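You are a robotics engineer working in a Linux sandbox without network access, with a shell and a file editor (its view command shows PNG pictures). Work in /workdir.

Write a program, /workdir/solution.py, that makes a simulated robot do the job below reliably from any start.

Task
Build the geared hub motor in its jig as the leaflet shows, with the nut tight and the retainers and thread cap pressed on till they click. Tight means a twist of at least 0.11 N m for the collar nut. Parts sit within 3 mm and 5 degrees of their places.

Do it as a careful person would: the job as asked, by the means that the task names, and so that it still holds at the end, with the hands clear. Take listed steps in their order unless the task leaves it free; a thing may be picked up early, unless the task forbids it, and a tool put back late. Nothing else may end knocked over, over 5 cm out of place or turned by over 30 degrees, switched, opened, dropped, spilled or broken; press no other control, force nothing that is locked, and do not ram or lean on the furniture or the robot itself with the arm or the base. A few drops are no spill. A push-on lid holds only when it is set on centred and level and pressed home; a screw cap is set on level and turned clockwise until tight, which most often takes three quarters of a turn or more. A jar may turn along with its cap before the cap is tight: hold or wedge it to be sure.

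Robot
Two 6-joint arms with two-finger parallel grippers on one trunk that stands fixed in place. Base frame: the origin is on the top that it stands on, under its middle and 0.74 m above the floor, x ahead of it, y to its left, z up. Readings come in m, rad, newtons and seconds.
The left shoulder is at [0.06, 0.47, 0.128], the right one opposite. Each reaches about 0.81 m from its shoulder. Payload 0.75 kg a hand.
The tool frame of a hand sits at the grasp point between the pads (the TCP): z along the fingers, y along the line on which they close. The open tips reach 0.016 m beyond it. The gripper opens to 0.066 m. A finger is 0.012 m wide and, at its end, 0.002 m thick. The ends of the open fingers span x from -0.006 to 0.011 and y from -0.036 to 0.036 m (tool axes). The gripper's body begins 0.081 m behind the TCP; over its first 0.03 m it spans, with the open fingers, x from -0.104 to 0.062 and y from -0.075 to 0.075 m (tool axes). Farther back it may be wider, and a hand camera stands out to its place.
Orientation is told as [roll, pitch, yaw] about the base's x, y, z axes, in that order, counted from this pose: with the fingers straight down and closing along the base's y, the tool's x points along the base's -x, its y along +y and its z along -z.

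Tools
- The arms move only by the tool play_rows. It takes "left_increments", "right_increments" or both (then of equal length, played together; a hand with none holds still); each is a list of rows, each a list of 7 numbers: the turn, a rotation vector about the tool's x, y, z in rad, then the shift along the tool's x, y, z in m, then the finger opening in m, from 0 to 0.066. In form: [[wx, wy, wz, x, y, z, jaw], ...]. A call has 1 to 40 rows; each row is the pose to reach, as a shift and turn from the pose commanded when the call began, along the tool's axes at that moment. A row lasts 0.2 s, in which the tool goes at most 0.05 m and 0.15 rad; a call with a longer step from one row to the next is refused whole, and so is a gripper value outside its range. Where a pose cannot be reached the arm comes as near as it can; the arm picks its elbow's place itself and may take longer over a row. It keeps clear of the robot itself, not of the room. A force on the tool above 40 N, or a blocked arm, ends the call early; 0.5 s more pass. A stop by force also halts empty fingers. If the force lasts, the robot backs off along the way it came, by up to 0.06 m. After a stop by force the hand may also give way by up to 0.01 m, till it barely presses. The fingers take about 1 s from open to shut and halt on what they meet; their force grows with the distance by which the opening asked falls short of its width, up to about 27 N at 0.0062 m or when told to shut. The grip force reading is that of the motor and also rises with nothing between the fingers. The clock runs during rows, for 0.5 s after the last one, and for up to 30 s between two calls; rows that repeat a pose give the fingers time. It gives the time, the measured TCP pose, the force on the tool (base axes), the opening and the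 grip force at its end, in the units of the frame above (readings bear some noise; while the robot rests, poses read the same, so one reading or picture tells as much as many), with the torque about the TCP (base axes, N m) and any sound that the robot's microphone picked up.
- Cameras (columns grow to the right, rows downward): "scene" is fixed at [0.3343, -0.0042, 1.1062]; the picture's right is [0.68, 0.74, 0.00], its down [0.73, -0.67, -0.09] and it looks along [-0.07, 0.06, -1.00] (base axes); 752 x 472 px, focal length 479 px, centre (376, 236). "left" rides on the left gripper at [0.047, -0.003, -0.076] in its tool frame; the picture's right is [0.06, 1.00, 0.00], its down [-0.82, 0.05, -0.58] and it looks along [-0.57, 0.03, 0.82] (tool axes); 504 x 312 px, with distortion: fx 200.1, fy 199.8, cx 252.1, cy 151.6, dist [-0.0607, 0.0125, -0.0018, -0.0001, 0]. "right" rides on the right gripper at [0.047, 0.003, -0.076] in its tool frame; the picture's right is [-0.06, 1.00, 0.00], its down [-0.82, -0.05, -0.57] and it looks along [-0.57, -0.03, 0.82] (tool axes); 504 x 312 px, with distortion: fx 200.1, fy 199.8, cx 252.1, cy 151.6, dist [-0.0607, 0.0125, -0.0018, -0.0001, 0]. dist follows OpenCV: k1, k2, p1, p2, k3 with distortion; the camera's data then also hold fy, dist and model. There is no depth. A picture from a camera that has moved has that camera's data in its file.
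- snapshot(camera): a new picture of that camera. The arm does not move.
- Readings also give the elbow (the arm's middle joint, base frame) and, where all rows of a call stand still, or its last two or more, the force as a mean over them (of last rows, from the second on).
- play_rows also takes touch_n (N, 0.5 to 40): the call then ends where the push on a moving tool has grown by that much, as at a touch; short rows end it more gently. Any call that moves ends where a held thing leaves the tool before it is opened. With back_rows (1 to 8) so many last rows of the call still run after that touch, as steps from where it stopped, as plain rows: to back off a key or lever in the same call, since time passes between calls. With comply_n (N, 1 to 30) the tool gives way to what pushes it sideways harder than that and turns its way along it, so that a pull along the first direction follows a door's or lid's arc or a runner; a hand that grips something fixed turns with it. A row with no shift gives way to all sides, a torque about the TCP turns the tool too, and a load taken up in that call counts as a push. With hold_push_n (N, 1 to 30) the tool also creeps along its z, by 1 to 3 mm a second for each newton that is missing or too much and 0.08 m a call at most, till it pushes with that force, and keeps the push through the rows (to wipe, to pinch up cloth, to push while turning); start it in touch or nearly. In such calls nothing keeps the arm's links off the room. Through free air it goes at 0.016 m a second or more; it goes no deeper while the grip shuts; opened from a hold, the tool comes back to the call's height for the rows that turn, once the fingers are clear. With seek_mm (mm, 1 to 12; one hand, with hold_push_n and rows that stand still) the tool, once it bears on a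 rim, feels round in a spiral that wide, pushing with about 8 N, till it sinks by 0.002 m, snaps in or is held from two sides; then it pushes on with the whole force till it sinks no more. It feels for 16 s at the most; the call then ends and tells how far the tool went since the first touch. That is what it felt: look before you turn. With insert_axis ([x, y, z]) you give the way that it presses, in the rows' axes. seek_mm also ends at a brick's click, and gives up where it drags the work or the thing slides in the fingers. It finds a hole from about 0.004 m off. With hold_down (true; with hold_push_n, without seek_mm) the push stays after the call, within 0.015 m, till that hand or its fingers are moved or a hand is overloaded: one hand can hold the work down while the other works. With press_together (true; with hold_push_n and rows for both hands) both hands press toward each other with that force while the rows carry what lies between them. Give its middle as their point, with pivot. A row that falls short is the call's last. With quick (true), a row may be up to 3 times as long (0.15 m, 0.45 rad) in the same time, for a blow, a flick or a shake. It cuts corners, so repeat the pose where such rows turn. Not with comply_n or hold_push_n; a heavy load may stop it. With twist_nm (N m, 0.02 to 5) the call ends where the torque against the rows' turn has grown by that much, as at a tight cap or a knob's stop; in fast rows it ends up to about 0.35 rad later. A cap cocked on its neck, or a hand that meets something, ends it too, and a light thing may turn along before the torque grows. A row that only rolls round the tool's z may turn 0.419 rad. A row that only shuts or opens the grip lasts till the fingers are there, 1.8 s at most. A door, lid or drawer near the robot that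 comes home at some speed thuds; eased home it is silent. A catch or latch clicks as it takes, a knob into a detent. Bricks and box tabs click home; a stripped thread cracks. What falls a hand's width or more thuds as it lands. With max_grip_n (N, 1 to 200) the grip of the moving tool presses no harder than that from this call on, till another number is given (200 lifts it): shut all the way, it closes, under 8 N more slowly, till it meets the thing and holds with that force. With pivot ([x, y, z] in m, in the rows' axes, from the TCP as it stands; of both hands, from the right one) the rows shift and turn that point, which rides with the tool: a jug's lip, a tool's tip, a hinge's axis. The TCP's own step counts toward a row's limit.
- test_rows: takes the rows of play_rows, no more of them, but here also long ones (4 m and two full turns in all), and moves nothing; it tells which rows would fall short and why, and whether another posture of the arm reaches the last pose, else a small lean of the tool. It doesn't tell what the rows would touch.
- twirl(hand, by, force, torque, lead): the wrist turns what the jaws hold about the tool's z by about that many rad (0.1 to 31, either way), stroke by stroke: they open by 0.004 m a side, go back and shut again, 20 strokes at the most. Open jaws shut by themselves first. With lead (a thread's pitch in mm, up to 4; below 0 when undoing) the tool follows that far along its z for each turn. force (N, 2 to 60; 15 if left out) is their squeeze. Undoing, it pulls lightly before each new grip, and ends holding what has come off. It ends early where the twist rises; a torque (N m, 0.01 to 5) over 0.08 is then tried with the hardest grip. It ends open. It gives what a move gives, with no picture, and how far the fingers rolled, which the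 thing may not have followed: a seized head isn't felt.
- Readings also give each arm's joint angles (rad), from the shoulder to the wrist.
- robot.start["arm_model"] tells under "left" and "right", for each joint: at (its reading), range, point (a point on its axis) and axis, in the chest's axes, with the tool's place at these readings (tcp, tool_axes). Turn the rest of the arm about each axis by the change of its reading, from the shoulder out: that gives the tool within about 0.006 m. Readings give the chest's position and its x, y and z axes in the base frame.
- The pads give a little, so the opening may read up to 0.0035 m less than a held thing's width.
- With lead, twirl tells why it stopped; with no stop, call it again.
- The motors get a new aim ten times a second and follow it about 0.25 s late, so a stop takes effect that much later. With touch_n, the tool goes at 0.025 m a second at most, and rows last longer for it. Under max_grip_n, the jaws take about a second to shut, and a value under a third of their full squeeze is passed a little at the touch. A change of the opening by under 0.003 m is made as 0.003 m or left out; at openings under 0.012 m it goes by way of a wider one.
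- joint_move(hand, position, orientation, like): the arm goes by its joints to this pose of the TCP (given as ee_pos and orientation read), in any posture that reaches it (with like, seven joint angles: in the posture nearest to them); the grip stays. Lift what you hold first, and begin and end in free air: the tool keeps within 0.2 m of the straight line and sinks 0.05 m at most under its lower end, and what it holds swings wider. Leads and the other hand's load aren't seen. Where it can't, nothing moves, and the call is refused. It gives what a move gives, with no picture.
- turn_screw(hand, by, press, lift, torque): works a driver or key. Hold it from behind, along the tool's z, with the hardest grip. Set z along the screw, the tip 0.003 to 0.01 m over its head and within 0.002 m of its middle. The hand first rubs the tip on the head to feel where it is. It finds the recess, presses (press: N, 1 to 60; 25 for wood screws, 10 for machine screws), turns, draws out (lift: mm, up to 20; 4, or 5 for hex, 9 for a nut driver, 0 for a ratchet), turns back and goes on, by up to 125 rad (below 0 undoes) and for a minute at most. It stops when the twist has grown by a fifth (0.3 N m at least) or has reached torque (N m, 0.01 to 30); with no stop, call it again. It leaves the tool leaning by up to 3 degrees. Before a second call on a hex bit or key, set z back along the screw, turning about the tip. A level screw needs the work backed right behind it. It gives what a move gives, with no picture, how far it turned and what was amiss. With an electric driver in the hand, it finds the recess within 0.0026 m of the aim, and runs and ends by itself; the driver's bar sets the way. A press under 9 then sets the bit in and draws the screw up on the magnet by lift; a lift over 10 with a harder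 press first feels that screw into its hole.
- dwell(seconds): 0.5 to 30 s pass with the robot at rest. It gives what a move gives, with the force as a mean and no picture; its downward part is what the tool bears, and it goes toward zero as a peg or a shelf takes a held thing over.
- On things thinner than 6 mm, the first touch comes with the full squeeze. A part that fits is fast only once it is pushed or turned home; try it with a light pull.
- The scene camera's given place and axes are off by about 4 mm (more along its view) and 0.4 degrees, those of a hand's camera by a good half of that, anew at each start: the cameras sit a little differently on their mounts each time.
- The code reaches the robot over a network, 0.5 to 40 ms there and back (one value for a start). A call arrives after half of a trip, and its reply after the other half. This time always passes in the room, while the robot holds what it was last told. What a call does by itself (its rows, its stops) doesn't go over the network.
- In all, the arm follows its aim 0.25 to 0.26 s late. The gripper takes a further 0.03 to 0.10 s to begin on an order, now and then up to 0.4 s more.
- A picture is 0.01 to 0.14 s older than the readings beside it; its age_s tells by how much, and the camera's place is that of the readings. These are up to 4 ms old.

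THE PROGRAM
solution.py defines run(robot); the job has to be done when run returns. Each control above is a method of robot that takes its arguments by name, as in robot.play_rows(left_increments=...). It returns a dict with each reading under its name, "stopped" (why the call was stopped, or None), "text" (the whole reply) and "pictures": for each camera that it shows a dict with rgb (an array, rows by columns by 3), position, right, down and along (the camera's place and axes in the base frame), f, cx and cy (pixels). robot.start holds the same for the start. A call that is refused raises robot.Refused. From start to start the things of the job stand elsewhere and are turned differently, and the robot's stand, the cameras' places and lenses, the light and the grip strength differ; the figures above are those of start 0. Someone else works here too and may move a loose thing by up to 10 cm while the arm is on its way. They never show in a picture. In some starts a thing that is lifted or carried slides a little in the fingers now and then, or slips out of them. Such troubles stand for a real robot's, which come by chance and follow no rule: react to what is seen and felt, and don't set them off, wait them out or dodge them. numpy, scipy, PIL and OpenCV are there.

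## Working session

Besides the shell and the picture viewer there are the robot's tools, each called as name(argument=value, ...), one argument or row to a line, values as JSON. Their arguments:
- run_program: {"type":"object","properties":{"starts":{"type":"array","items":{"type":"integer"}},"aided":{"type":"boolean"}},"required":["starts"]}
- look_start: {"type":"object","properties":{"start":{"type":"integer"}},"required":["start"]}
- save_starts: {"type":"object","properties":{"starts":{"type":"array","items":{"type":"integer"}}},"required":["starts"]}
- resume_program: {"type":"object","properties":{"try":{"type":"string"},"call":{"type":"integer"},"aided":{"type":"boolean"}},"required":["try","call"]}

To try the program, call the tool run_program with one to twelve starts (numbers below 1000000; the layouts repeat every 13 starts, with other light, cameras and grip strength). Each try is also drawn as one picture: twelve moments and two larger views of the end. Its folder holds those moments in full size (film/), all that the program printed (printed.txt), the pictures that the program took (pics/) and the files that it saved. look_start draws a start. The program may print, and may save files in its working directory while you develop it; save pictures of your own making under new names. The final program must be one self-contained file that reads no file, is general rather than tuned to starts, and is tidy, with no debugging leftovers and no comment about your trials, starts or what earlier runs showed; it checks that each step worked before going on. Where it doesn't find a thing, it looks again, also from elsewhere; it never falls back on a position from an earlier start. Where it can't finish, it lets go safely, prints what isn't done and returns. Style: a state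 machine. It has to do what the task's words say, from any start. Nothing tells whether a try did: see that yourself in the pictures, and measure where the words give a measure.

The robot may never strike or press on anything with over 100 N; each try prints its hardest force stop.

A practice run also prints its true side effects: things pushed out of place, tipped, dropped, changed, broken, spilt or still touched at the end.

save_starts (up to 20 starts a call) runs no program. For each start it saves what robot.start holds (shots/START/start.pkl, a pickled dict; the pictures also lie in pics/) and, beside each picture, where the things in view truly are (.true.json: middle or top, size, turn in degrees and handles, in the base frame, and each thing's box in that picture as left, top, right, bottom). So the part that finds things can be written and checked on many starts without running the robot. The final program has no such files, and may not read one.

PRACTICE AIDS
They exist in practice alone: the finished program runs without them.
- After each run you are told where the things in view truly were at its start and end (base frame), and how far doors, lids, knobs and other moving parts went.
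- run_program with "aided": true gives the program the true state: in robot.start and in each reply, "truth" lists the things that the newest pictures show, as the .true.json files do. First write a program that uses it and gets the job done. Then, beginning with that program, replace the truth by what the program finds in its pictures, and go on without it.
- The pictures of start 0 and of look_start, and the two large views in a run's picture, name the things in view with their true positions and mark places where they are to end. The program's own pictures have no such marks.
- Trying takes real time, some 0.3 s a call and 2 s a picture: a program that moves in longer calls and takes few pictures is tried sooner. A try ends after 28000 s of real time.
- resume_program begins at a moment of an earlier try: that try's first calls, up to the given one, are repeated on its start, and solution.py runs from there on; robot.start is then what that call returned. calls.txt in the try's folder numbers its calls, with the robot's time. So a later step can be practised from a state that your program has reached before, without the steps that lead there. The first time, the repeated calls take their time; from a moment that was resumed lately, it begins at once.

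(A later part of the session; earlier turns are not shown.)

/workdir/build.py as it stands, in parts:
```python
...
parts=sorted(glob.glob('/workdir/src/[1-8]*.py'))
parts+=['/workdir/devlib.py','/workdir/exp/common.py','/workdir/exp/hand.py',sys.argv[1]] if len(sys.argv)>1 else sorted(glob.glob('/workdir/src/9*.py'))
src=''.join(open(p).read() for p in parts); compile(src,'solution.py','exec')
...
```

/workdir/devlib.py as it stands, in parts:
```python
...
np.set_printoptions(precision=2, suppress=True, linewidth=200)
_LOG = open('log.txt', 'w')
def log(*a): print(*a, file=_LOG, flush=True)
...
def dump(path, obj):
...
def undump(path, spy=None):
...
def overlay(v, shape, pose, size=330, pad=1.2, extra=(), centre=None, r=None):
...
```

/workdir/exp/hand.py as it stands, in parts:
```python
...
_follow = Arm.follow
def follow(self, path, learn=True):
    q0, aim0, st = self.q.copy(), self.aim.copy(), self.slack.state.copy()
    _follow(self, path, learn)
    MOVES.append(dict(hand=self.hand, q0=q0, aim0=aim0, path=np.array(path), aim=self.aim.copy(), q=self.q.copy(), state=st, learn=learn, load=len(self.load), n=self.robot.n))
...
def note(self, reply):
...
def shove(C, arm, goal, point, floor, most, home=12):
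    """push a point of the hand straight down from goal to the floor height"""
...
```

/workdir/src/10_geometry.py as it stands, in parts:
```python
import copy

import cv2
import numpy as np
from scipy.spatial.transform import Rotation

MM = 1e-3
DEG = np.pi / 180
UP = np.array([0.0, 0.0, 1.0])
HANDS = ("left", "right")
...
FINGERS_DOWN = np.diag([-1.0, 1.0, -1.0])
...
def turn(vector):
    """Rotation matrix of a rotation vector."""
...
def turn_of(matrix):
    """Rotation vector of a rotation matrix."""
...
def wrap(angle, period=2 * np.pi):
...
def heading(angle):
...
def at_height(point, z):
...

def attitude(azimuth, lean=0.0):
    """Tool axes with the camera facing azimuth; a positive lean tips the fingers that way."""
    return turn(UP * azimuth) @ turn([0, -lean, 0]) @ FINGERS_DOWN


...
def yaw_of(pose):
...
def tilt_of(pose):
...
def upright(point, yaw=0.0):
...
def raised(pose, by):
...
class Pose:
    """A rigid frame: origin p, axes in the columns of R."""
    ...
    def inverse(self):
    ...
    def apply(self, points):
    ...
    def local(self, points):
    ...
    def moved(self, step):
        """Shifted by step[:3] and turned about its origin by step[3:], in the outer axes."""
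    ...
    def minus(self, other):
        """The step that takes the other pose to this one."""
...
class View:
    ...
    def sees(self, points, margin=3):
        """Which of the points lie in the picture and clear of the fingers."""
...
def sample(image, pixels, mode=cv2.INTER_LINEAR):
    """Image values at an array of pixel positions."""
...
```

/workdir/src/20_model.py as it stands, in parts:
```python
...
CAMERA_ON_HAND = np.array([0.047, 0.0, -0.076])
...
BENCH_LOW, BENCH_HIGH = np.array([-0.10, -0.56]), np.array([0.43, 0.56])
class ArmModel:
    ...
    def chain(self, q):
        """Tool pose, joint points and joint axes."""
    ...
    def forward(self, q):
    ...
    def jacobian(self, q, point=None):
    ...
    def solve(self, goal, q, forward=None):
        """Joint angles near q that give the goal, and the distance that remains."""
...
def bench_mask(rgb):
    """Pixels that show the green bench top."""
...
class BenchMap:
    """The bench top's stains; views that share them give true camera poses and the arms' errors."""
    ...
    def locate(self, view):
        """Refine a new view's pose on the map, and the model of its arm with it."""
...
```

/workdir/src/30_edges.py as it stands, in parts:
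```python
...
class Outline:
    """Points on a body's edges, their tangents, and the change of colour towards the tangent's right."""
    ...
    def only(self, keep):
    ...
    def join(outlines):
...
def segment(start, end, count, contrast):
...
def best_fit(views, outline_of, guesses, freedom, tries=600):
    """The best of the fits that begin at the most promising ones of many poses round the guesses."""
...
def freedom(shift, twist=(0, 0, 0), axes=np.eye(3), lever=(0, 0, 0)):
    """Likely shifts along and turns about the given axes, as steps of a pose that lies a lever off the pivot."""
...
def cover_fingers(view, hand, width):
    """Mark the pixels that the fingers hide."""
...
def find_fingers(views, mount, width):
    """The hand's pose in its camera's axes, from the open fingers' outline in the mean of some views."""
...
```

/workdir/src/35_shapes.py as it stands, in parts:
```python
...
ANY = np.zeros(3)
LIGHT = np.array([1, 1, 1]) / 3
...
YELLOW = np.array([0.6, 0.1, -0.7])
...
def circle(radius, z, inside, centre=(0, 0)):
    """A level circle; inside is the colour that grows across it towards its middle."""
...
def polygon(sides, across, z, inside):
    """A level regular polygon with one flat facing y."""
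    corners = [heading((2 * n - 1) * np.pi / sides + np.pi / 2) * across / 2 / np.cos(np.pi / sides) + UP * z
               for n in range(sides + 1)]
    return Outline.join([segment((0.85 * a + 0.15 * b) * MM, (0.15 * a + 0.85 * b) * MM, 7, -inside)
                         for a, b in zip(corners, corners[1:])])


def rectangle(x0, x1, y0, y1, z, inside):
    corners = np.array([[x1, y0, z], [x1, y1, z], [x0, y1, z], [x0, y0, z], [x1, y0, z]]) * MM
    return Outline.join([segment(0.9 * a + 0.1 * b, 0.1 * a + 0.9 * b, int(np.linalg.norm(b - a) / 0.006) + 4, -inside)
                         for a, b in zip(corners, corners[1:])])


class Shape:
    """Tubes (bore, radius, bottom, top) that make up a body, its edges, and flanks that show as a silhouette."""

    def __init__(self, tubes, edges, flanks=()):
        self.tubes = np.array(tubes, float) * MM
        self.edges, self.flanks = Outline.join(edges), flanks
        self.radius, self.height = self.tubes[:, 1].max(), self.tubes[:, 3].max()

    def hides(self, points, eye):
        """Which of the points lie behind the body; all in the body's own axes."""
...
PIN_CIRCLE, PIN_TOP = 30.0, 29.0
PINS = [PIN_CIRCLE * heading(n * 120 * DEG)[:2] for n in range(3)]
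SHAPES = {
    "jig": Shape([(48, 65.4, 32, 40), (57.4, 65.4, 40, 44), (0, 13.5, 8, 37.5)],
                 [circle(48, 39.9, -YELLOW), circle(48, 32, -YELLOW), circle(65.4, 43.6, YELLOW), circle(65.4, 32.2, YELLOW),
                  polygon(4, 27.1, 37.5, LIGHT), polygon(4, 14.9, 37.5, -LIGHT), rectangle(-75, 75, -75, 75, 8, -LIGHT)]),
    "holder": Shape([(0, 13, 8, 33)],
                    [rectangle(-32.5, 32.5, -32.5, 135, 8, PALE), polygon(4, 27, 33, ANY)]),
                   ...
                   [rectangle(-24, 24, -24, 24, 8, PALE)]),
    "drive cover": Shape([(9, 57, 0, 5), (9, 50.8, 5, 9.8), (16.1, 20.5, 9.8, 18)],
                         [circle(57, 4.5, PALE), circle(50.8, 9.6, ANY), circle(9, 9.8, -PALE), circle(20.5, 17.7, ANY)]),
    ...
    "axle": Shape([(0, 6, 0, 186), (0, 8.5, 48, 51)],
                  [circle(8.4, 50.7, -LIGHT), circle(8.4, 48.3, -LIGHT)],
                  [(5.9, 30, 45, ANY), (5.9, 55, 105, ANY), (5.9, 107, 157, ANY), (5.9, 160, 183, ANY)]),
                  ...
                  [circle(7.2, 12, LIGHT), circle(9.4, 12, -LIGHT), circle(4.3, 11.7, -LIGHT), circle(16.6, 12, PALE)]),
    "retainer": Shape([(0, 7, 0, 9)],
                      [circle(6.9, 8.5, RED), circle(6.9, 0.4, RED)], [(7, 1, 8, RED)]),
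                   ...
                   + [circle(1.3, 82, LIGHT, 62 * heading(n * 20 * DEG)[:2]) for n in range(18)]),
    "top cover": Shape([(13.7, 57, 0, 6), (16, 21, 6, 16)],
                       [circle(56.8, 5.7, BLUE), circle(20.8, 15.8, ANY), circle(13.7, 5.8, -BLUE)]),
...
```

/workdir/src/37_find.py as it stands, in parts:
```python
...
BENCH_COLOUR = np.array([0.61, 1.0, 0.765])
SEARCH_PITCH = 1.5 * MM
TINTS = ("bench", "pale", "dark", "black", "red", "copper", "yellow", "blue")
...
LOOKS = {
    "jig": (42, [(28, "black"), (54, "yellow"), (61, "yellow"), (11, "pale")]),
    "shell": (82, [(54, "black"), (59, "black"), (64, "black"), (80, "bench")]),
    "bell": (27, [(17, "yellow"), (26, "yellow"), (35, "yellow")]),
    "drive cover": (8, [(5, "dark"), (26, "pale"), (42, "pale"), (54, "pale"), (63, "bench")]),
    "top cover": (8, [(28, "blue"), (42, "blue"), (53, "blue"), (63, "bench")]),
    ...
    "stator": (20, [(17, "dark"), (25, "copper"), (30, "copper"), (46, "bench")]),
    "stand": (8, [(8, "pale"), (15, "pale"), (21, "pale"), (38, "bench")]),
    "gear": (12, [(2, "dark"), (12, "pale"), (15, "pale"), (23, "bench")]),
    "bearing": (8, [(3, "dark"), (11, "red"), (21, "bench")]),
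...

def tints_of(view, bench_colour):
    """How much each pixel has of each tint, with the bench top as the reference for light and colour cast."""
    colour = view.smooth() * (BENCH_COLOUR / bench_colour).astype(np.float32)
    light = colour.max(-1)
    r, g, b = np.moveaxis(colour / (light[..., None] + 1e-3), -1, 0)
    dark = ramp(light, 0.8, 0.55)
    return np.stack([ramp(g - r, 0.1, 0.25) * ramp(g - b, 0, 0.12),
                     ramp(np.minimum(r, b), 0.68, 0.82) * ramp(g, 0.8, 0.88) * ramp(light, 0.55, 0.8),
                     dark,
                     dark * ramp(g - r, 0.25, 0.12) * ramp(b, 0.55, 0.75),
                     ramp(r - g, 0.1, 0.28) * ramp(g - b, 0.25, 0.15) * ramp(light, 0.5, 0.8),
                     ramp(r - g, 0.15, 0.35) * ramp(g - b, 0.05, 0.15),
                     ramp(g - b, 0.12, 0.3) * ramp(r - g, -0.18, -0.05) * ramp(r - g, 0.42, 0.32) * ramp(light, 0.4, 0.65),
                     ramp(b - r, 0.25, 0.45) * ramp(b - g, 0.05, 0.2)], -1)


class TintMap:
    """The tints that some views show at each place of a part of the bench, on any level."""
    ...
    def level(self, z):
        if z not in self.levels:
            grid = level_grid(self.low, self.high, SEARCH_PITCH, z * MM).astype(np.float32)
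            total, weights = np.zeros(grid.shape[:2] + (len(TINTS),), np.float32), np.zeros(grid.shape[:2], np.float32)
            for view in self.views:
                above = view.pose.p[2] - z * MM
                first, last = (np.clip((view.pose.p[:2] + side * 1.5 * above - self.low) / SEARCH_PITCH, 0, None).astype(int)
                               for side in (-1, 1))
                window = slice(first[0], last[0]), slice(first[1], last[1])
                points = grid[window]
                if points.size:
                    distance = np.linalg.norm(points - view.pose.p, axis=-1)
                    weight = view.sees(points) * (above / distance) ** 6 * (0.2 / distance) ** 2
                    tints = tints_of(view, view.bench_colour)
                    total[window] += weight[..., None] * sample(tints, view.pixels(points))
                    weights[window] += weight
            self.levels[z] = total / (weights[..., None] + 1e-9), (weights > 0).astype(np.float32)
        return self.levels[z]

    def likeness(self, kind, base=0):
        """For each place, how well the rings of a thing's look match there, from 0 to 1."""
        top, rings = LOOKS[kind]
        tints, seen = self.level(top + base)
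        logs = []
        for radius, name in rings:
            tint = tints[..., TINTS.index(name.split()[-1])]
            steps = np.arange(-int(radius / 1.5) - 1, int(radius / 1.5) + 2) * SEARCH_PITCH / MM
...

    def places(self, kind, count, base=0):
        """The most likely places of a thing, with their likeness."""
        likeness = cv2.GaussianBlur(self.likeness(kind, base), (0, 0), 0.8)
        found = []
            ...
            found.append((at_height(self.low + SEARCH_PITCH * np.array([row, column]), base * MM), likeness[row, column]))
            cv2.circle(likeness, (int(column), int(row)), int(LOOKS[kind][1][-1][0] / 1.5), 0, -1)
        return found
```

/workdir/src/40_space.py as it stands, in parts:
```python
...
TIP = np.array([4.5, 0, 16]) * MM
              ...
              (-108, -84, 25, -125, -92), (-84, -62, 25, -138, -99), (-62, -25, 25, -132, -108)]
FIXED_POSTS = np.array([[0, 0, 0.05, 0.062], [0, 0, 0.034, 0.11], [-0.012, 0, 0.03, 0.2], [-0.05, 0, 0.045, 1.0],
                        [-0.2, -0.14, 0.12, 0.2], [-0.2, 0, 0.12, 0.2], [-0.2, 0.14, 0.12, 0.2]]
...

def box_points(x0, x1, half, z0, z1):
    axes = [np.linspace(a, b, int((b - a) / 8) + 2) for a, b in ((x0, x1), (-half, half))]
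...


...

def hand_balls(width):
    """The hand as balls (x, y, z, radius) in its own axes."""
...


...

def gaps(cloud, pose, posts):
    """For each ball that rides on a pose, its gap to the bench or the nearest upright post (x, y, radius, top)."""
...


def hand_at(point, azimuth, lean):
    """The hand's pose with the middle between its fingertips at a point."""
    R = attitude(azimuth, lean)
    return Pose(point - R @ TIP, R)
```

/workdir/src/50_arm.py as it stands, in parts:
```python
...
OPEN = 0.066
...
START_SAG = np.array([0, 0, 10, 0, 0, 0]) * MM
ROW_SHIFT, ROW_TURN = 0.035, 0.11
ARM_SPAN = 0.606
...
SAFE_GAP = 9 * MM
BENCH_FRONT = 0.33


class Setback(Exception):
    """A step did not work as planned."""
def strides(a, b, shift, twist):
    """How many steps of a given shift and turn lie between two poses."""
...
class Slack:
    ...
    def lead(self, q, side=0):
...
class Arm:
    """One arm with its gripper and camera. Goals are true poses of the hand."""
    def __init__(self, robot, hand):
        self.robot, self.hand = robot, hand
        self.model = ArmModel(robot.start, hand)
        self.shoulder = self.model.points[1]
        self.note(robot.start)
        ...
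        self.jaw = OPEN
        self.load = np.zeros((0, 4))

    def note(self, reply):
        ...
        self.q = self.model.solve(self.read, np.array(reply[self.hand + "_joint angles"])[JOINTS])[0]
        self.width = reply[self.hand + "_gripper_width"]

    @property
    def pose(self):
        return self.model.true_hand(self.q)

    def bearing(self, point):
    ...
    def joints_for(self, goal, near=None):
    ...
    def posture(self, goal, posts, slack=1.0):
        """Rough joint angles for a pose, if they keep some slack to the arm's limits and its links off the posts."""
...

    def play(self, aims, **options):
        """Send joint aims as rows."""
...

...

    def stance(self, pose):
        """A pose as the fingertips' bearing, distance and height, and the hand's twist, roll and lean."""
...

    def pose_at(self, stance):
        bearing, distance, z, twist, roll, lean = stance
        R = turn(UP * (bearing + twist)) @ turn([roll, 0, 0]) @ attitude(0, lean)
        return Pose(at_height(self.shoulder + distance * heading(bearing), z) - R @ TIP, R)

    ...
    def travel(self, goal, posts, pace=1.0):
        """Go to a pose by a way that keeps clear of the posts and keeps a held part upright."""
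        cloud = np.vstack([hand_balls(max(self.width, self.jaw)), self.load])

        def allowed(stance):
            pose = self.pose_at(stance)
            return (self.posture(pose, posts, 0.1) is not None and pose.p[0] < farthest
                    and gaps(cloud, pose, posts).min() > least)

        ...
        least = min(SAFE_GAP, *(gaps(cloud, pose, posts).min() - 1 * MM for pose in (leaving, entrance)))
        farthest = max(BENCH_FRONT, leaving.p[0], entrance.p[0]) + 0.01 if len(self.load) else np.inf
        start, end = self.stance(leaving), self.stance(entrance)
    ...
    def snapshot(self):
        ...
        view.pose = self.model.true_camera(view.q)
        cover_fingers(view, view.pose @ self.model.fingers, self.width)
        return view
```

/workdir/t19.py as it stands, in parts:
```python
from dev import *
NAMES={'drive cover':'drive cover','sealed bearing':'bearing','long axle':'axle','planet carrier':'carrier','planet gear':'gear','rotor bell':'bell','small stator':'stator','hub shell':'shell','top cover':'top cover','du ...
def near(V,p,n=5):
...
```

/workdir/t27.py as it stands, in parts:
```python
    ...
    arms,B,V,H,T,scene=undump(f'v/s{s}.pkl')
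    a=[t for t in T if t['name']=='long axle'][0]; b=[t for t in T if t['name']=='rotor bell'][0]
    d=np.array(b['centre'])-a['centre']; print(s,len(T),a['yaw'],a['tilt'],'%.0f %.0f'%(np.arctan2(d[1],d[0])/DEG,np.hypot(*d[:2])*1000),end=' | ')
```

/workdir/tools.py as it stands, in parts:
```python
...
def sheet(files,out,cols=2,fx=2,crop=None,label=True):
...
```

```bash
cd /workdir && rm -rf src_old && cp -r src src_old && cp exp/hand.py src_old/hand.py.txt
python - <<'E'
import re
p='/workdir/src/40_space.py'; s=open(p).read()
a=s.index('FIXED_POSTS = '); b=s.index('def box_points')
s=s[:a]+'''ARM_FEET = ((0.06, 0.47), (0.06, -0.47))


def post(centre, top, radius, half=(0, 0), yaw=0.0):
    """An upright obstacle: a rectangle of given half sides, grown by a radius."""
    return [centre[0], centre[1], top, radius, *half, yaw]


# The camera pole, the leaflet behind it, and the arms' feet on their eight-sided plates.
FIXED_POSTS = np.array([post((0, 0), 0.062, 0.05), post((0, 0), 0.11, 0.034), post((-0.012, 0), 0.2, 0.03),
                        post((-0.05, 0), 1.0, 0.045), post((-0.2, 0), 0.2, 0.04, (0.08, 0.2))]
                       + [post(foot, 0.19, 0.085) for foot in ARM_FEET]
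                       + [post(foot, 0.022, 0.003, (0.098, 0.039), n * 45 * DEG) for foot in ARM_FEET for n in range(4)])


'''+s[b:]
a=s.index('def gaps('); b=s.index('def hand_at')
s=s[:a]+'''def gaps_aside(x, y, posts):
    """For each post and point, the level distance between them."""
    px, py, _, radius, half_x, half_y, yaw = posts.T[..., None]
    along = np.abs((x - px) * np.cos(yaw) + (y - py) * np.sin(yaw)) - half_x
    across = np.abs((y - py) * np.cos(yaw) - (x - px) * np.sin(yaw)) - half_y
    return np.hypot(np.maximum(along, 0), np.maximum(across, 0)) + np.minimum(np.maximum(along, across), 0) - radius


def gaps(cloud, pose, posts):
    """For each ball that rides on a pose, its gap to the bench or the nearest post."""
    x, y, z = pose.apply(cloud[:, :3]).T.astype(np.float32)
    reach = np.hypot(x - x.mean(), y - y.mean()).max() + 0.045
    near = posts[(posts[:, 2] > z.min() - 0.045) & (gaps_aside(x.mean(), y.mean(), posts)[:, 0] < reach)].astype(np.float32)
    aside, above = gaps_aside(x, y, near), z - near[:, 2:3]
    apart = np.where((aside > 0) & (above > 0), np.hypot(aside, above), np.maximum(aside, above))
    return np.minimum(z, apart.min(0, initial=1)) - cloud[:, 3]


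'''+s[b:]
s=s.replace('''def hand_at(point, azimuth, lean):
    """The hand's pose with the middle between its fingertips at a point."""
    R = attitude(azimuth, lean)
    return Pose(point - R @ TIP, R)''','''def hand_at(point, R, tip=TIP):
    """The hand's pose with given axes and a point of it, by default the middle between its fingertips, at a point."""
    return Pose(point - R @ tip, R)''')
s=s.replace('def hand_balls(width):','@functools.lru_cache(8)\ndef hand_balls(width):')
open(p,'w').write(s)

p='/workdir/src/10_geometry.py'; s=open(p).read()
s=s.replace('import copy\n','import copy\nimport enum\nimport functools\nimport itertools\nfrom dataclasses import dataclass\n')
open(p,'w').write(s)

p='/workdir/src/35_shapes.py'; s=open(p).read()
a=s.index('    "jig": Shape'); b=s.index('    "drive cover": Shape')
s=s[:a]+'''    "jig": Shape([(48, 65.4, 32, 40), (57.4, 65.4, 40, 44), (0, 13.5, 8, 38)],
                 [circle(48, 39.9, -YELLOW), circle(48, 32, -YELLOW), circle(65.4, 43.6, YELLOW), circle(65.4, 32.2, YELLOW),
                  polygon(4, 27.8, 38.3, LIGHT), polygon(4, 14.7, 38.3, -LIGHT), polygon(4, 151, 7, -LIGHT)]),
'''+s[b:]
a=s.index('def rectangle'); b=s.index('class Shape')
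s=s[:a]+s[b:]
s=s.replace("segment((0.85 * a + 0.15 * b) * MM, (0.15 * a + 0.85 * b) * MM, 7, -inside)","segment((0.85 * a + 0.15 * b) * MM, (0.15 * a + 0.85 * b) * MM, 7 + int(across / 10), -inside)")
s=s.replace("[circle(8.4, 50.7, -LIGHT), circle(8.4, 48.3, -LIGHT)],","[circle(8.4, 50.7, -LIGHT), circle(8.4, 48.3, -LIGHT), circle(4.4, 186, ANY)],")
open(p,'w').write(s)

p='/workdir/src/37_find.py'; s=open(p).read()
s=s.replace('''    "stand": (8, [(8, "pale"), (15, "pale"), (21, "pale"), (38, "bench")]),
''','''    "washer on stand": (-6, [(8, "pale"), (15, "pale"), (21, "pale"), (38, "bench")]),
''')
s=s.replace('''def tints_of(view, bench_colour):''','''def tints_of(view):''').replace("(BENCH_COLOUR / bench_colour)","(BENCH_COLOUR / view.bench_colour)").replace("tints = tints_of(view, view.bench_colour)","tints = tints_of(view)")
s=s.replace("def likeness(self, kind, base=0):","def likeness(self, look, base):").replace("top, rings = LOOKS[kind]","top, rings = LOOKS[look]")
s=s.replace('''    def places(self, kind, count, base=0):
        """The most likely places of a thing, with their likeness."""
        likeness = cv2.GaussianBlur(self.likeness(kind, base), (0, 0), 0.8)''','''    def places(self, look, base, count):
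        """The most likely places of a thing that rests at some height, with their likeness."""
        likeness = cv2.GaussianBlur(self.likeness(look, base), (0, 0), 0.8)''').replace("LOOKS[kind][1][-1][0]","LOOKS[look][1][-1][0]")
s+='''
    def palest_way(self, centre, near, far, z):
        """The heading in which a strip that leads away from a point is palest."""
        angles = np.arange(360) * DEG
        strips = [[centre + distance * heading(angle) + aside * heading(angle + np.pi / 2) for distance in np.linspace(near, far, 12)
                   for aside in (-0.024, -0.018, 0.018, 0.024)] for angle in angles]
        cells = (np.array(strips)[..., :2] - self.low) / SEARCH_PITCH
        pale = sample(self.level(z)[0][..., TINTS.index("pale")].copy(), cells[..., ::-1]).mean(1)
        return angles[np.argmax(sum(np.roll(pale, n) for n in range(-5, 6)))]
'''
open(p,'w').write(s)

p='/workdir/src/50_arm.py'; s=open(p).read()
s=s.replace('''ROW_SHIFT, ROW_TURN''','''JOINT_STIFFNESS = np.array([150, 250, 190, 55, 100, 20])
ROW_SHIFT, ROW_TURN''',1)
s=s.replace('''BENCH_FRONT = 0.33
''','''WAIST_GAP = 0.125
BENCH_FRONT = 0.33
NO_LOAD = np.zeros((0, 4))
''')
s=s.replace('''        self.robot, self.hand = robot, hand
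''','''        self.robot, self.hand = robot, hand
        self.sounds = []
''')
s=s.replace("        self.load = np.zeros((0, 4))\n","        self.load = NO_LOAD\n        self.bench_colour = None\n")
s=s.replace('''        self.width = reply[self.hand + "_gripper_width"]
''','''        self.width = reply[self.hand + "_gripper_width"]
        self.force, self.torque = (np.array(reply[self.hand + name]) for name in ("_ft_force", "_wrist_torque"))
        if reply.get("heard"):
            self.sounds.append(str(reply["heard"]))
''')
a=s.index('    def play(self, aims'); b=s.index('    def follow(self')
s=s[:a]+'''    def waist_gap(self, pose):
        """How far the hand keeps from the axis of its own arm's foot."""
        cloud = hand_balls(OPEN)
        points = pose.apply(cloud[:, :3]) - at_height(self.shoulder, 0)
        beside = (points[:, 2] > 0.035) & (points[:, 2] < 0.2)
        return (np.hypot(*points[beside, :2].T) - cloud[beside, 3]).min(initial=1)

    def rows(self, aims):
        origin = self.model.forward(self.aim).inverse()
        steps = [origin @ self.model.forward(aim) for aim in aims]
        return {self.hand + "_increments": [[*turn_of(step.R).tolist(), *step.p.tolist(), float(self.jaw)] for step in steps]}

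    def may_go(self, goal):
        """Whether the robot would let the hand go to a nearby pose."""
        return "every row is in reach" in self.robot.test_rows(**self.rows([self.joints_for(goal)]))["text"]

    def play(self, aims, **options):
        """Send joint aims as rows."""
        path = [self.aim]
        for aim in aims:
            count = int(strides(self.model.forward(path[-1]), self.model.forward(aim), 0.046, 0.14)) + 1
            path += list(np.linspace(path[-1], aim, count + 1)[1:])
        for first in range(1, len(path), 40):
            self.note(self.robot.play_rows(**self.rows(path[first:first + 40]), **options))
            self.aim = path[first:first + 40][-1]
            if self.reply["stopped"]:
                self.aim = self.q
                raise Setback(f"the {self.hand} arm was stopped: {self.reply['stopped']}")
            if "out of reach" in self.reply["text"]:
                self.aim = self.q + self.slack.lead(self.q)
                raise Setback(f"the {self.hand} arm fell short")

    def ease(self):
        """Stay where the hand is, without pushing."""
        aim = self.q + self.slack.lead(self.q)
        self.play([(self.aim + aim) / 2, aim])

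'''+s[b:]
s=s.replace('''    def stance(self, pose):''','''    def shove(self, start, point, floor, most, least):
        """Push a point of the hand straight down until something sounds, or it bears at the floor or cannot get there."""
        force, stride, fix, heard = 0.0, 0.0, np.zeros(6), len(self.sounds)
        for _ in range(30):
            before = self.pose.apply(point)[2]
            level = raised(start, before - start.apply(point)[2])
            q = self.joints_for(raised(level, -np.clip(before - floor, 0, stride)))
            J = self.model.jacobian(q, self.model.forward(q).apply(point))
            fix += 0.5 * np.linalg.solve(J, np.r_[level.apply(point) - self.pose.apply(point), level.minus(self.pose)[3:]])
            force += 0 if stride else 4
            side = np.sign(np.linalg.solve(J, [0, 0, -1, 0, 0, 0])) * [0, 1, 1, 0, 0, 0]
            aim = q + self.slack.lead(q, side) + fix - J[2] * force / JOINT_STIFFNESS
            self.play([*np.linspace(self.aim, aim, 4 if stride else 3)[1:], aim])
            z = self.pose.apply(point)[2]
            force = max(0, force - 700 * max(before - z - stride, 0))
            stride = 5 * MM if before - z > 1.2 * MM and z > floor + 1.5 * MM else 0
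            enough = least if z < floor + 1 * MM else most
            if len(self.sounds) > heard or (not stride and max(force - 6, self.force[2]) >= enough):
                break
        self.ease()

    def spin(self, by):
        """Turn the hand clockwise, as seen from above, by its last joint alone."""
        step = -np.sign(self.model.jacobian(self.q)[5, 5]) * np.eye(6)[5]
        self.play(self.aim + np.outer(np.linspace(0, by, int(abs(by) / 0.13) + 2)[1:], step))

    def stance(self, pose):''')
s=s.replace('''        R = turn(UP * (bearing + twist)) @ turn([roll, 0, 0]) @ attitude(0, lean)
        return Pose(at_height(self.shoulder + distance * heading(bearing), z) - R @ TIP, R)''','''        return hand_at(at_height(self.shoulder + distance * heading(bearing), z), attitude(bearing + twist, lean, roll))''')
s=s.replace('''            return (self.posture(pose, posts, 0.1) is not None and pose.p[0] < farthest
                    and gaps(cloud, pose, posts).min() > least)''','''            return (pose.p[0] < farthest and self.posture(pose, posts, 0.1) is not None
                    and gaps(cloud, pose, posts).min() > least and self.waist_gap(pose) > closest)''')
s=s.replace('''        farthest = max(''','''        closest = min(WAIST_GAP, *(self.waist_gap(pose) - 1 * MM for pose in (leaving, entrance)))
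        farthest = max(''')
s=s.replace('''        cover_fingers(view, view.pose @ self.model.fingers, self.width)
''','''        cover_fingers(view, view.pose @ self.model.fingers, self.width)
        bench = view.rgb[bench_mask(view.rgb) > 0]
        if len(bench) > 10000 or self.bench_colour is None:
            self.bench_colour = np.median(bench, 0)
        view.bench_colour = self.bench_colour
''')
s=s.replace("hand_balls(max(self.width, self.jaw))","hand_balls(round(max(self.width, self.jaw), 3))")
open(p,'w').write(s)
p='/workdir/src/10_geometry.py'; s=open(p).read()
s=s.replace('''def attitude(azimuth, lean=0.0):''','''def attitude(azimuth, lean=0.0, roll=0.0):''').replace("return turn(UP * azimuth) @ turn([0, -lean, 0]) @ FINGERS_DOWN","return turn(UP * azimuth) @ turn([roll, 0, 0]) @ turn([0, -lean, 0]) @ FINGERS_DOWN")
open(p,'w').write(s)
E
cat > src/60_job.py <<'E'


# ---------------------------------------------------------------- the job (mm and degrees)

@dataclass(frozen=True)
class Grip:
    """How a kind of part is held."""
    width: float                # between the pads
    height: float               # of the fingertips over the part's underside
    spare: float = 14           # by which the jaws open further
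    leans: tuple = (0, 10, -10, 20, -20, 30, -30, 40, -40)
    offset: float = 0           # of the fingertips from the part's axis
    roll: float = 0
    heel: float = 0             # by which the part sits behind the middle of the fingertips
    lift: float = 40
    force: float = 200
    facets: int = 15            # the turns at which the jaws can take it
    period: int = 15            # the turns at which it fits its seat
    prod: float = 19            # opening with which the fingertips press on it


GRIPS = {
    "drive cover": Grip(41, 11.5, spare=20, prod=36),
    "bearing": Grip(32, 1.5),
    "axle": Grip(12, 160, spare=30, period=90, prod=4),
    "carrier": Grip(16, 24, leans=(40, 30, 50, -40, -30), period=120, prod=30),
    "gear": Grip(35, 3, spare=12, leans=(10, 20, 0, 30, -10, 40, -20, -30)),
    "retainer": Grip(14, 3, leans=(10, 20, 0, 30, -10, 40, -20, -30, 50), prod=0),
    "bell": Grip(6, 36, spare=16, offset=42, lift=50, prod=4),
    "stator": Grip(26, 25),
    "shell": Grip(14.5, 64.8, spare=32, leans=(0, 10, -10), offset=50.4, roll=25, prod=4),
    "top cover": Grip(42, 7.5, spare=20, prod=36),
    "seal": Grip(36, 1.5, force=9),
    "spacer": Grip(20, 2, prod=16),
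    "washer": Grip(30, -1),
    "nut": Grip(20.2, 4, heel=3, facets=60, prod=16),
    "cap": Grip(18, 3, prod=4),
}


class Fastening(enum.Enum):
    NONE = enum.auto()
    CLICK = enum.auto()
    THREAD = enum.auto()


@dataclass(frozen=True)
class Step:
    """One part's way onto its base, as heights of its underside."""
    kind: str
    base: str
    entry: float                # where it meets what guides it
    let_go: float               # how far the hand takes it
    started: float              # from where on it may be let go
    seat: float
    fastening: Fastening = Fastening.NONE


AXLE_FOOT, AXLE_TOP = 12, 198

STEPS = [
    Step("drive cover", "jig", 44, 40, 42.5, 40),
    Step("bearing", "drive cover", 58, 57, 57.8, 50),
    Step("axle", "bearing", 60, AXLE_FOOT, 16, AXLE_FOOT),
    Step("carrier", "axle", AXLE_TOP, 63, 68, 63),
    *[Step("gear", "carrier", 92, 73.5, 80, 73.5)] * 3,
    *[Step("retainer", "carrier", 92, 86.5, 89.5, 84.5, Fastening.CLICK)] * 3,
    Step("bell", "axle", AXLE_TOP, 73, 77, 73),
    Step("stator", "axle", AXLE_TOP, 100.5, 106, 100.5),
    Step("shell", "axle", AXLE_TOP, 56.5, 61, 45.5),
    Step("top cover", "axle", AXLE_TOP, 133.4, 136, 133.4),
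    Step("bearing", "axle", AXLE_TOP, 191, 195.5, 139.4),
    Step("seal", "axle", AXLE_TOP, 191, 195.5, 149.4),
    Step("spacer", "axle", AXLE_TOP, 160, 192, 158.6),
    Step("washer", "axle", AXLE_TOP, 174, 192, 172.7),
    Step("nut", "axle", AXLE_TOP, 183.6, 190, 176.6, Fastening.THREAD),
    Step("cap", "axle", AXLE_TOP, 191.5, 194, 190.3, Fastening.CLICK),
]

# The things to find, large ones first: their number, the turn after which their outline repeats, and their looks on each rest.
STOCK = {
    "jig": (1, 90, [("jig", 0)]),
    "bell": (1, 0, [("bell", 8), ("bell", 0)]),
    "drive cover": (1, 0, [("drive cover", 0)]),
    "top cover": (1, 0, [("top cover", 0)]),
    "carrier": (1, 120, [("carrier", 0)]),
    "stator": (1, 0, [("stator", 0)]),
    "axle": (1, 0, []),
    "shell": (1, 20, [("shell", 0)]),
    "gear": (3, 0, [("gear", 0)]),
    "bearing": (2, 0, [("bearing", 0)]),
    "washer": (1, 0, [("washer on stand", 14), ("washer", 0)]),
    "seal": (1, 0, [("seal", 0)]),
    "nut": (1, 60, [("nut", 0)]),
    "spacer": (1, 0, [("spacer", 0)]),
    "cap": (1, 0, [("cap", 0)]),
    "retainer": (3, 0, [("retainer", 0)]),
}
HOLDER_SPAN, HOLDER_TOP = 0.085, 8


class Status(enum.Enum):
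    LOOSE = enum.auto()
    HELD = enum.auto()
    FITTED = enum.auto()


class Part:
    """A thing whose place is known."""

    def __init__(self, kind, pose):
        self.kind, self.pose = kind, pose
        self.status = Status.FITTED if kind == "jig" else Status.LOOSE

    @property
    def shape(self):
        return SHAPES[self.kind]

    @property
    def top(self):
        return self.pose.apply(UP * self.shape.height)

    def pins(self):
        return [self.pose @ Pose(at_height(pin * MM, 0)) for pin in PINS] if self.kind == "carrier" else []

    def pin_posts(self):
        return [post(pin.p, pin.p[2] + PIN_TOP * MM, 4 * MM) for pin in self.pins()]

    def posts(self):
        return [post(self.pose.apply(UP * top), self.pose.p[2] + top, radius) for _, radius, _, top in self.shape.tubes] + self.pin_posts()

    def rest_posts(self):
        """The fixed things that belong to a part where it is first found."""
        point, yaw = self.pose.p, yaw_of(self.pose)
        if self.kind == "jig":
            return [post(point, 0.013, 0.003, (0.073, 0.073), yaw)]
        if self.kind == "axle":
            return [post(point + 0.05 * heading(yaw), 0.008, 0.003, (0.083, 0.029), yaw), post(point, 0.034, 0.003, (0.011, 0.011), yaw),
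                    post(point + HOLDER_SPAN * heading(yaw), 0.031, 0.009)]
        if self.kind == "washer" and point[2] > 0.007:
            return [post(point, 0.010, 0.034), post(point, 0.021, 0.006)]
        return []
E
cat > src/70_cell.py <<'E'


# ---------------------------------------------------------------- what is known of the bench, and how to learn more

# Survey poses of the right hand: x, y, z, azimuth and lean. The left hand takes their mirror images.
HIGH_VIEWS = [(0.36, -0.40, 0.24, 0, 10), (0.27, -0.27, 0.24, -80, 5), (0.33, -0.12, 0.24, 30, 5), (0.22, -0.10, 0.24, 20, -10),
              (0.20, -0.27, 0.24, 0, -15), (0.15, -0.24, 0.24, 90, 10), (0.17, -0.20, 0.24, 150, 10)]
LOW_VIEWS = [(0.20, -0.08, 0.15, 140, -5), (0.27, -0.02, 0.15, 90, 0), (0.30, -0.13, 0.17, 30, -25), (0.24, -0.33, 0.12, 80, -20),
             (0.25, -0.27, 0.14, 175, -10), (0.22, -0.40, 0.15, 170, 0), (0.33, -0.27, 0.14, -50, -10), (0.30, -0.40, 0.17, 10, -25)]
PARKED = HIGH_VIEWS[0]
VIEW_GAP = 0.015
SIGHT_LINE = np.array([-np.sin(18 * DEG), 0, np.cos(18 * DEG)])
LEAST_LIKENESS, LEAST_SUPPORT = 0.6, 0.3


def survey_pose(hand, x, y, z, azimuth, lean):
    side = 1 if hand == "right" else -1
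    return Pose([x, side * y, z], attitude(side * azimuth * DEG, lean * DEG))


def nearest_views(views, point, count=5):
    """The views that show a point largest and most from above."""
    seeing = [view for view in views if view.sees(point[None], 15)[0] and view.pose.p[2] > point[2]]
    return sorted(seeing, key=lambda view: np.linalg.norm(view.pose.p - point) ** 2 / (view.pose.p - point)[2])[:count]


def turned_guesses(kind, pose):
    """A pose in all the turns that tell its part's outlines apart."""
    period = STOCK[kind][1]
    return [pose @ upright((0, 0, 0), yaw * DEG) for yaw in np.linspace(0, period, 12 if period else 1, endpoint=False)]


def standing_freedom(kind, shift):
    """How a part may differ from a guess while it stands on its rest."""
    if kind == "axle":
        return freedom([shift / 2, shift / 2, 0], [1.2 * DEG, 1.2 * DEG, 0])
    return freedom([shift, shift, 0], [0, 0, STOCK[kind][1] / 24 * DEG])


class Cell:
    """The arms, the map of the bench and the parts on it."""

    def __init__(self, robot):
        self.arms = {hand: Arm(robot, hand) for hand in HANDS}
        self.bench = BenchMap({hand: arm.model for hand, arm in self.arms.items()})
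        self.parts, self.rests = [], {}

    def having(self, kind, *statuses):
        return [part for part in self.parts if part.kind == kind and (not statuses or part.status in statuses)]

    def missing(self):
        return [kind for kind, (count, *_) in STOCK.items() if len(self.having(kind)) < count]

    def posts(self, but=None):
        standing = [part for part in self.parts if part is not but and part.status is not Status.HELD]
        return np.array([*FIXED_POSTS, *itertools.chain(*self.rests.values(), *(part.posts() for part in standing))])

    def outline_of(self, *parts):
        """The visible outline of parts that move as one with the first of them."""
        riders = [(part, parts[0].pose.inverse() @ part.pose) for part in parts]
        others = [(other, other.pose) for other in self.parts
                  if other not in parts and np.linalg.norm((other.pose.p - parts[0].pose.p)[:2]) < 0.15]

        def outline(view, pose):
            pieces = []
            for part, place in riders:
                own = part.shape.outline(view, pose @ place)
                pieces.append(Outline(place.apply(own.points), own.tangents @ place.R.T, own.contrasts))
            whole = Outline.join(pieces)
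            for other, where in others + [(part, pose @ place) for part, place in riders if len(riders) > 1]:
                whole = whole.only(~other.shape.hides(where.local(pose.apply(whole.points)), where.local(view.pose.p)))
            return whole

        return outline

    # ---- looking

    def look(self, arm):
        view = arm.snapshot()
        self.bench.locate(view)
        return view

    def park(self, arm):
        arm.travel(survey_pose(arm.hand, *PARKED), self.posts())

    def make_way_for(self, arm):
        for other in self.arms.values():
            if other is not arm and np.linalg.norm(other.pose.p - survey_pose(other.hand, *PARKED).p) > 0.03:
                self.park(other)

    def can_view_from(self, arm, pose):
        posts = self.posts()
        return (arm.posture(pose, posts) is not None and gaps(hand_balls(OPEN), pose, posts).min() > VIEW_GAP
                and arm.waist_gap(pose) > WAIST_GAP)

    def vantages(self, arm, point, distance, count):
        """Poses from which an arm's camera sees a point from different sides."""
        found = {}
        for swing in (-38, 38, 0, -70, 70, -110, 110, -150, 150):
            for lean, further in itertools.product((15, 25, 0, 35, 45, -15), (0, 0.02, 0.04)):
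                R = attitude(arm.bearing(point) + swing * DEG, lean * DEG)
                pose = hand_at(point, R, CAMERA_ON_HAND + (distance + further) * SIGHT_LINE)
                if len(found) < count and self.can_view_from(arm, pose):
                    found[swing] = pose
                    break
        poses = [found[swing] for swing in sorted(found)]
        return min(poses, poses[::-1], key=lambda order: sum(strides(arm.pose, pose, 0.1, 1) for pose in order[:1]))

    def sight(self, point, distance, arm=None, count=2):
        """Views of a point, if possible with the given arm."""
        arms = sorted(self.arms.values(), key=lambda other: (other is not arm, np.linalg.norm(other.shoulder - point)))
        for arm in arms:
            poses = self.vantages(arm, point, distance, count)
            if len(poses) > 1:
                self.make_way_for(arm)
                arm.jaw = OPEN
                return [self.view_from(arm, pose) for pose in poses]
        raise Setback("no arm can look there")

    def view_from(self, arm, pose):
        arm.travel(pose, self.posts())
        return self.look(arm) if self.bench.views else arm.snapshot()

    def sweep(self, stations, shift=(0, 0, 0)):
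        """Views of the whole bench; each station is raised as far as the things below it need."""
        views = []
        for arm in self.arms.values():
            self.make_way_for(arm)
            arm.jaw = OPEN
            for station in stations:
                poses = (raised(survey_pose(arm.hand, *station).moved(shift), rise) for rise in np.arange(0, 0.11, 0.02))
                pose = next((pose for pose in poses if self.can_view_from(arm, pose)), None)
                if pose:
                    views.append(self.view_from(arm, pose))
        return views

    def calibrate(self, views):
        """Learn the map, the arms' errors and the fingers' places from the survey's views."""
        self.bench.calibrate(views)
        for arm in self.arms.values():
            own = [view for view in views if view.hand == arm.hand]
            arm.model.fingers, support = find_fingers(own, arm.model.mount, OPEN)
            if support < LEAST_SUPPORT:
                raise Setback(f"the {arm.hand} camera does not show its fingers")

    # ---- taking stock

    def is_free(self, kind, point):
        """Whether a part could stand at a point."""
        taken = np.array([*FIXED_POSTS, *itertools.chain(*(part.posts() for part in self.parts))])
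        return gaps_aside(point[0], point[1], taken).min() > 0.6 * SHAPES[kind].radius - 4 * MM

    def likely_places(self, kind, tints):
        """Poses at which the colours suggest a part, with their likeness."""
        if kind == "axle":
            bells = [bell.pose.p for bell in self.having("bell", Status.LOOSE) if bell.pose.p[2] > 0]
            ways = [tints.palest_way(bell, 0.05, 0.115, HOLDER_TOP) for bell in bells]
            return [(upright(bell + HOLDER_SPAN * heading(way), way + np.pi), 1.0) for bell, way in zip(bells, ways)]
        count, _, looks = STOCK[kind]
        return [(Pose(point), likeness) for look, base in looks for point, likeness in tints.places(look, base, count + 5)
                if likeness > LEAST_LIKENESS and self.is_free(kind, point)]

    def take_stock(self, views, low=BENCH_LOW, high=BENCH_HIGH):
        """Find the missing parts by their colours, and place them by their outlines."""
        tints = TintMap(views, low, high)
        for kind in self.missing():
            found = []
            for pose, likeness in self.likely_places(kind, tints):
                part = Part(kind, pose)
                fit = best_fit(nearest_views(views, part.top), self.outline_of(part), turned_guesses(kind, pose),
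                               standing_freedom(kind, 6 * MM if kind == "shell" else 3 * MM))
                if fit.support > LEAST_SUPPORT:
                    found.append((likeness + fit.support, Part(kind, fit.pose)))
            for _, part in sorted(found, key=lambda entry: -entry[0]):
                if kind in self.missing() and self.is_free(kind, part.pose.p):
                    self.parts.append(part)
                    self.rests.setdefault(kind, part.rest_posts())
E
cat > dev.py <<'E'
import glob,pickle,json,sys,time
for f in sorted(glob.glob('/workdir/src/[1-9]*.py')): exec(compile(open(f).read(),f,'exec'))
from tools import sheet,save,load,truth
exec(open('/workdir/devlib.py').read().replace("open('log.txt', 'w')","sys.stdout"))
np.set_printoptions(precision=2,suppress=True,linewidth=170)
NAMES={'drive cover':'drive cover','sealed bearing':'bearing','long axle':'axle','planet carrier':'carrier','planet gear':'gear','rotor bell':'bell','small stator':'stator','hub shell':'shell','top cover':'top cover','dust seal':'seal','brass spacer':'spacer','thick washer':'washer','gear retainer':'retainer','collar nut':'nut','thread cap':'cap'}
E
cat > t28.py <<'E'
from dev import *
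def cell_of(s):
    arms,B,V,H,T,scene=undump(f'v/s{s}.pkl'); C=Cell.__new__(Cell); C.arms,C.bench,C.parts,C.rests=arms,B,[],{}
    for a in arms.values(): a.sounds=[]; a.model=B.models[a.hand]; a.slack.model=a.model
    for v in V+H: v.bench_colour=np.median(v.rgb[bench_mask(v.rgb)>0],0)
    return C,V,H,T
if __name__=='__main__':
  SUP={}; _bf=best_fit
  import dev
  def bf(views,o,g,f,tries=600):
      r=_bf(views,o,g,f,tries); SUP[id(r.pose)]=r.support; SUP[len(SUP)]=r; return r
  dev.best_fit=bf
  for s in map(int,sys.argv[2:]):
    C,V,H,T=cell_of(s); t0=time.time(); C.take_stock(H if sys.argv[1]=='h' else V); off=undump('v/known.pkl')[s][0]; bad=[]
    for t in T:
        k=NAMES[t['name']]; d=min([np.linalg.norm((p.pose.p-off-t['centre'])[:2]) for p in C.having(k)],default=9)
        if d>.002: bad.append('%s %.1f'%(k,d*1000))
    ax=C.having('axle')
    print(s,'%.0fs'%(time.time()-t0),'missing',C.missing(),'bad',bad,'axle',ax and (round(yaw_of(ax[0].pose)/DEG,1),round(tilt_of(ax[0].pose)/DEG,1)),'jig %.1f'%(wrap(yaw_of(C.parts[0].pose),np.pi/2)/DEG),' '.join('%s%d'%(p.kind[:3],SUP[id(p.pose)]*100) for p in C.parts if SUP[id(p.pose)]<.55),flush=True)
    if sys.argv[1]!='h': dump(f'v/cell{s}.pkl',(C.parts,C.rests))
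E
(OMP_NUM_THREADS=1 python t28.py a 0 1 2 3 4 5 6 > /tmp/a.txt 2>&1 &  OMP_NUM_THREADS=1 python t28.py a 7 8 9 10 11 12 > /tmp/b.txt 2>&1; wait); cat /tmp/a.txt /tmp/b.txt
```

```text
0 23s missing ['shell'] bad ['axle 2.1', 'carrier 2.2', 'gear 2.3', 'gear 2.5', 'gear 2.4', 'shell 9000.0'] axle (np.float64(91.0), np.float64(0.2)) jig 0.2 bel45 car50 sta50 spa52
1 21s missing [] bad ['bearing 2.7', 'axle 3.3', 'carrier 3.6', 'gear 2.2', 'gear 3.4', 'gear 3.9', 'bell 2.1', 'shell 2.7', 'seal 3.0', 'spacer 3.4', 'washer 3.4'] axle (np.float64(91.0), np.float64(0.3)) jig 0.6 bel40 car48 sta45 she39 bea46
2 21s missing [] bad [] axle (np.float64(92.0), np.float64(0.3)) jig 0.1 bel45 car46 sta49 she44 bea38 spa45
3 21s missing [] bad ['axle 2.6', 'carrier 2.1', 'gear 2.5', 'gear 2.7', 'bell 2.5', 'shell 3.1', 'spacer 2.1', 'washer 2.6'] axle (np.float64(90.0), np.float64(0.3)) jig -0.5 bel44 car49 she41
4 18s missing [] bad ['gear 2.4'] axle (np.float64(90.0), np.float64(0.0)) jig -0.2 car49 she45
5 24s missing [] bad [] axle (np.float64(91.0), np.float64(0.2)) jig -0.1 bel40 car45 sta46 she38
6 24s missing [] bad ['carrier 2.1'] axle (np.float64(92.0), np.float64(0.2)) jig 0.0 bel39 car43 sta44 she32 spa46
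7 23s missing ['shell'] bad ['axle 2.7', 'gear 2.1', 'bell 2.7', 'shell 9000.0', 'spacer 2.2', 'nut 2.4'] axle (np.float64(91.0), np.float64(0.0)) jig -0.4 bel40 car44 spa51
8 23s missing [] bad ['axle 2.9', 'gear 2.3', 'gear 2.5', 'bell 3.1', 'shell 2.2', 'spacer 3.0', 'washer 2.7'] axle (np.float64(90.0), np.float64(0.1)) jig -0.5 bel39 car46 she41
9 22s missing ['shell'] bad ['axle 2.2', 'gear 2.1', 'shell 9000.0', 'seal 2.1', 'spacer 2.4', 'washer 2.1'] axle (np.float64(91.0), np.float64(0.3)) jig -0.2 bel47
10 25s missing [] bad ['axle 3.1', 'carrier 3.4', 'gear 2.5', 'gear 3.4', 'gear 4.3', 'bell 2.3', 'seal 2.9', 'washer 2.7'] axle (np.float64(92.0), np.float64(0.0)) jig 0.4 bel43 car46 sta47 she40
11 23s missing ['shell'] bad ['drive cover 2.5', 'bearing 2.0', 'axle 4.0', 'carrier 3.7', 'gear 3.1', 'gear 3.0', 'gear 4.1', 'bell 2.8', 'shell 9000.0', 'top cover 2.5', 'seal 2.9', 'spacer 3.0', 'washer 3.2', 'retainer 2.5'] axle (np.float64(92.0), np.float64(0.4)) jig 0.6 bel48 car49
12 22s missing [] bad ['axle 2.1', 'bell 2.4'] axle (np.float64(91.0), np.float64(0.2)) jig -0.4 bel35 car48 she46 cap53
```

```bash
cd /workdir && cat > t29.py <<'E'
from t28 import *
ims=[]
for s in (0,7,9,11,6,5):
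    C,V,H,T=cell_of(s); C.parts,C.rests=undump(f'v/cell{s}.pkl'); C.parts=[p for p in C.parts if p.kind!='shell']; M=TintMap(V)
    t=[t for t in T if t['name']=='hub shell'][0]; off=undump('v/known.pkl')[s][0]; c=at_height(t['centre']+off,0)
    out=[]
    for p,l in M.places('shell',0,6):
        if np.linalg.norm(p-c)<.03 or C.is_free('shell',p):
            part=Part('shell',Pose(p)); vs=nearest_views(V,part.top); f=best_fit(vs,C.outline_of(part),turned_guesses('shell',part.pose),standing_freedom('shell',.006))
            out.append('d%.0f l%.2f free%d s%.2f e%.1f'%(np.linalg.norm(p-c)*1000,l,C.is_free('shell',p),f.support,np.linalg.norm(f.pose.p-c)*1000))
            if np.linalg.norm(p-c)<.03: ims+=[overlay(v,part.shape,f.pose,300) for v in vs[:2]]
    print(s,c*1000,out)
sheet(ims,'v/o.png',4,1)
E
OMP_NUM_THREADS=1 python t29.py
```

```text
0 [  9.74 153.03   0.  ] ['d32 l0.73 free1 s0.11 e29.0']
7 [ 12.15 145.76   0.  ] ['d34 l0.75 free1 s0.10 e31.1']
9 [ 38.92 140.59   0.  ] ['d34 l0.78 free1 s0.08 e32.6']
11 [ 18.11 138.94   0.  ] ['d37 l0.71 free1 s0.10 e35.5']
6 [  5.09 179.7    0.  ] ['d3 l0.80 free1 s0.32 e1.1']
5 [ 50.32 224.82   0.  ] ['d4 l0.89 free1 s0.38 e0.7']
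```

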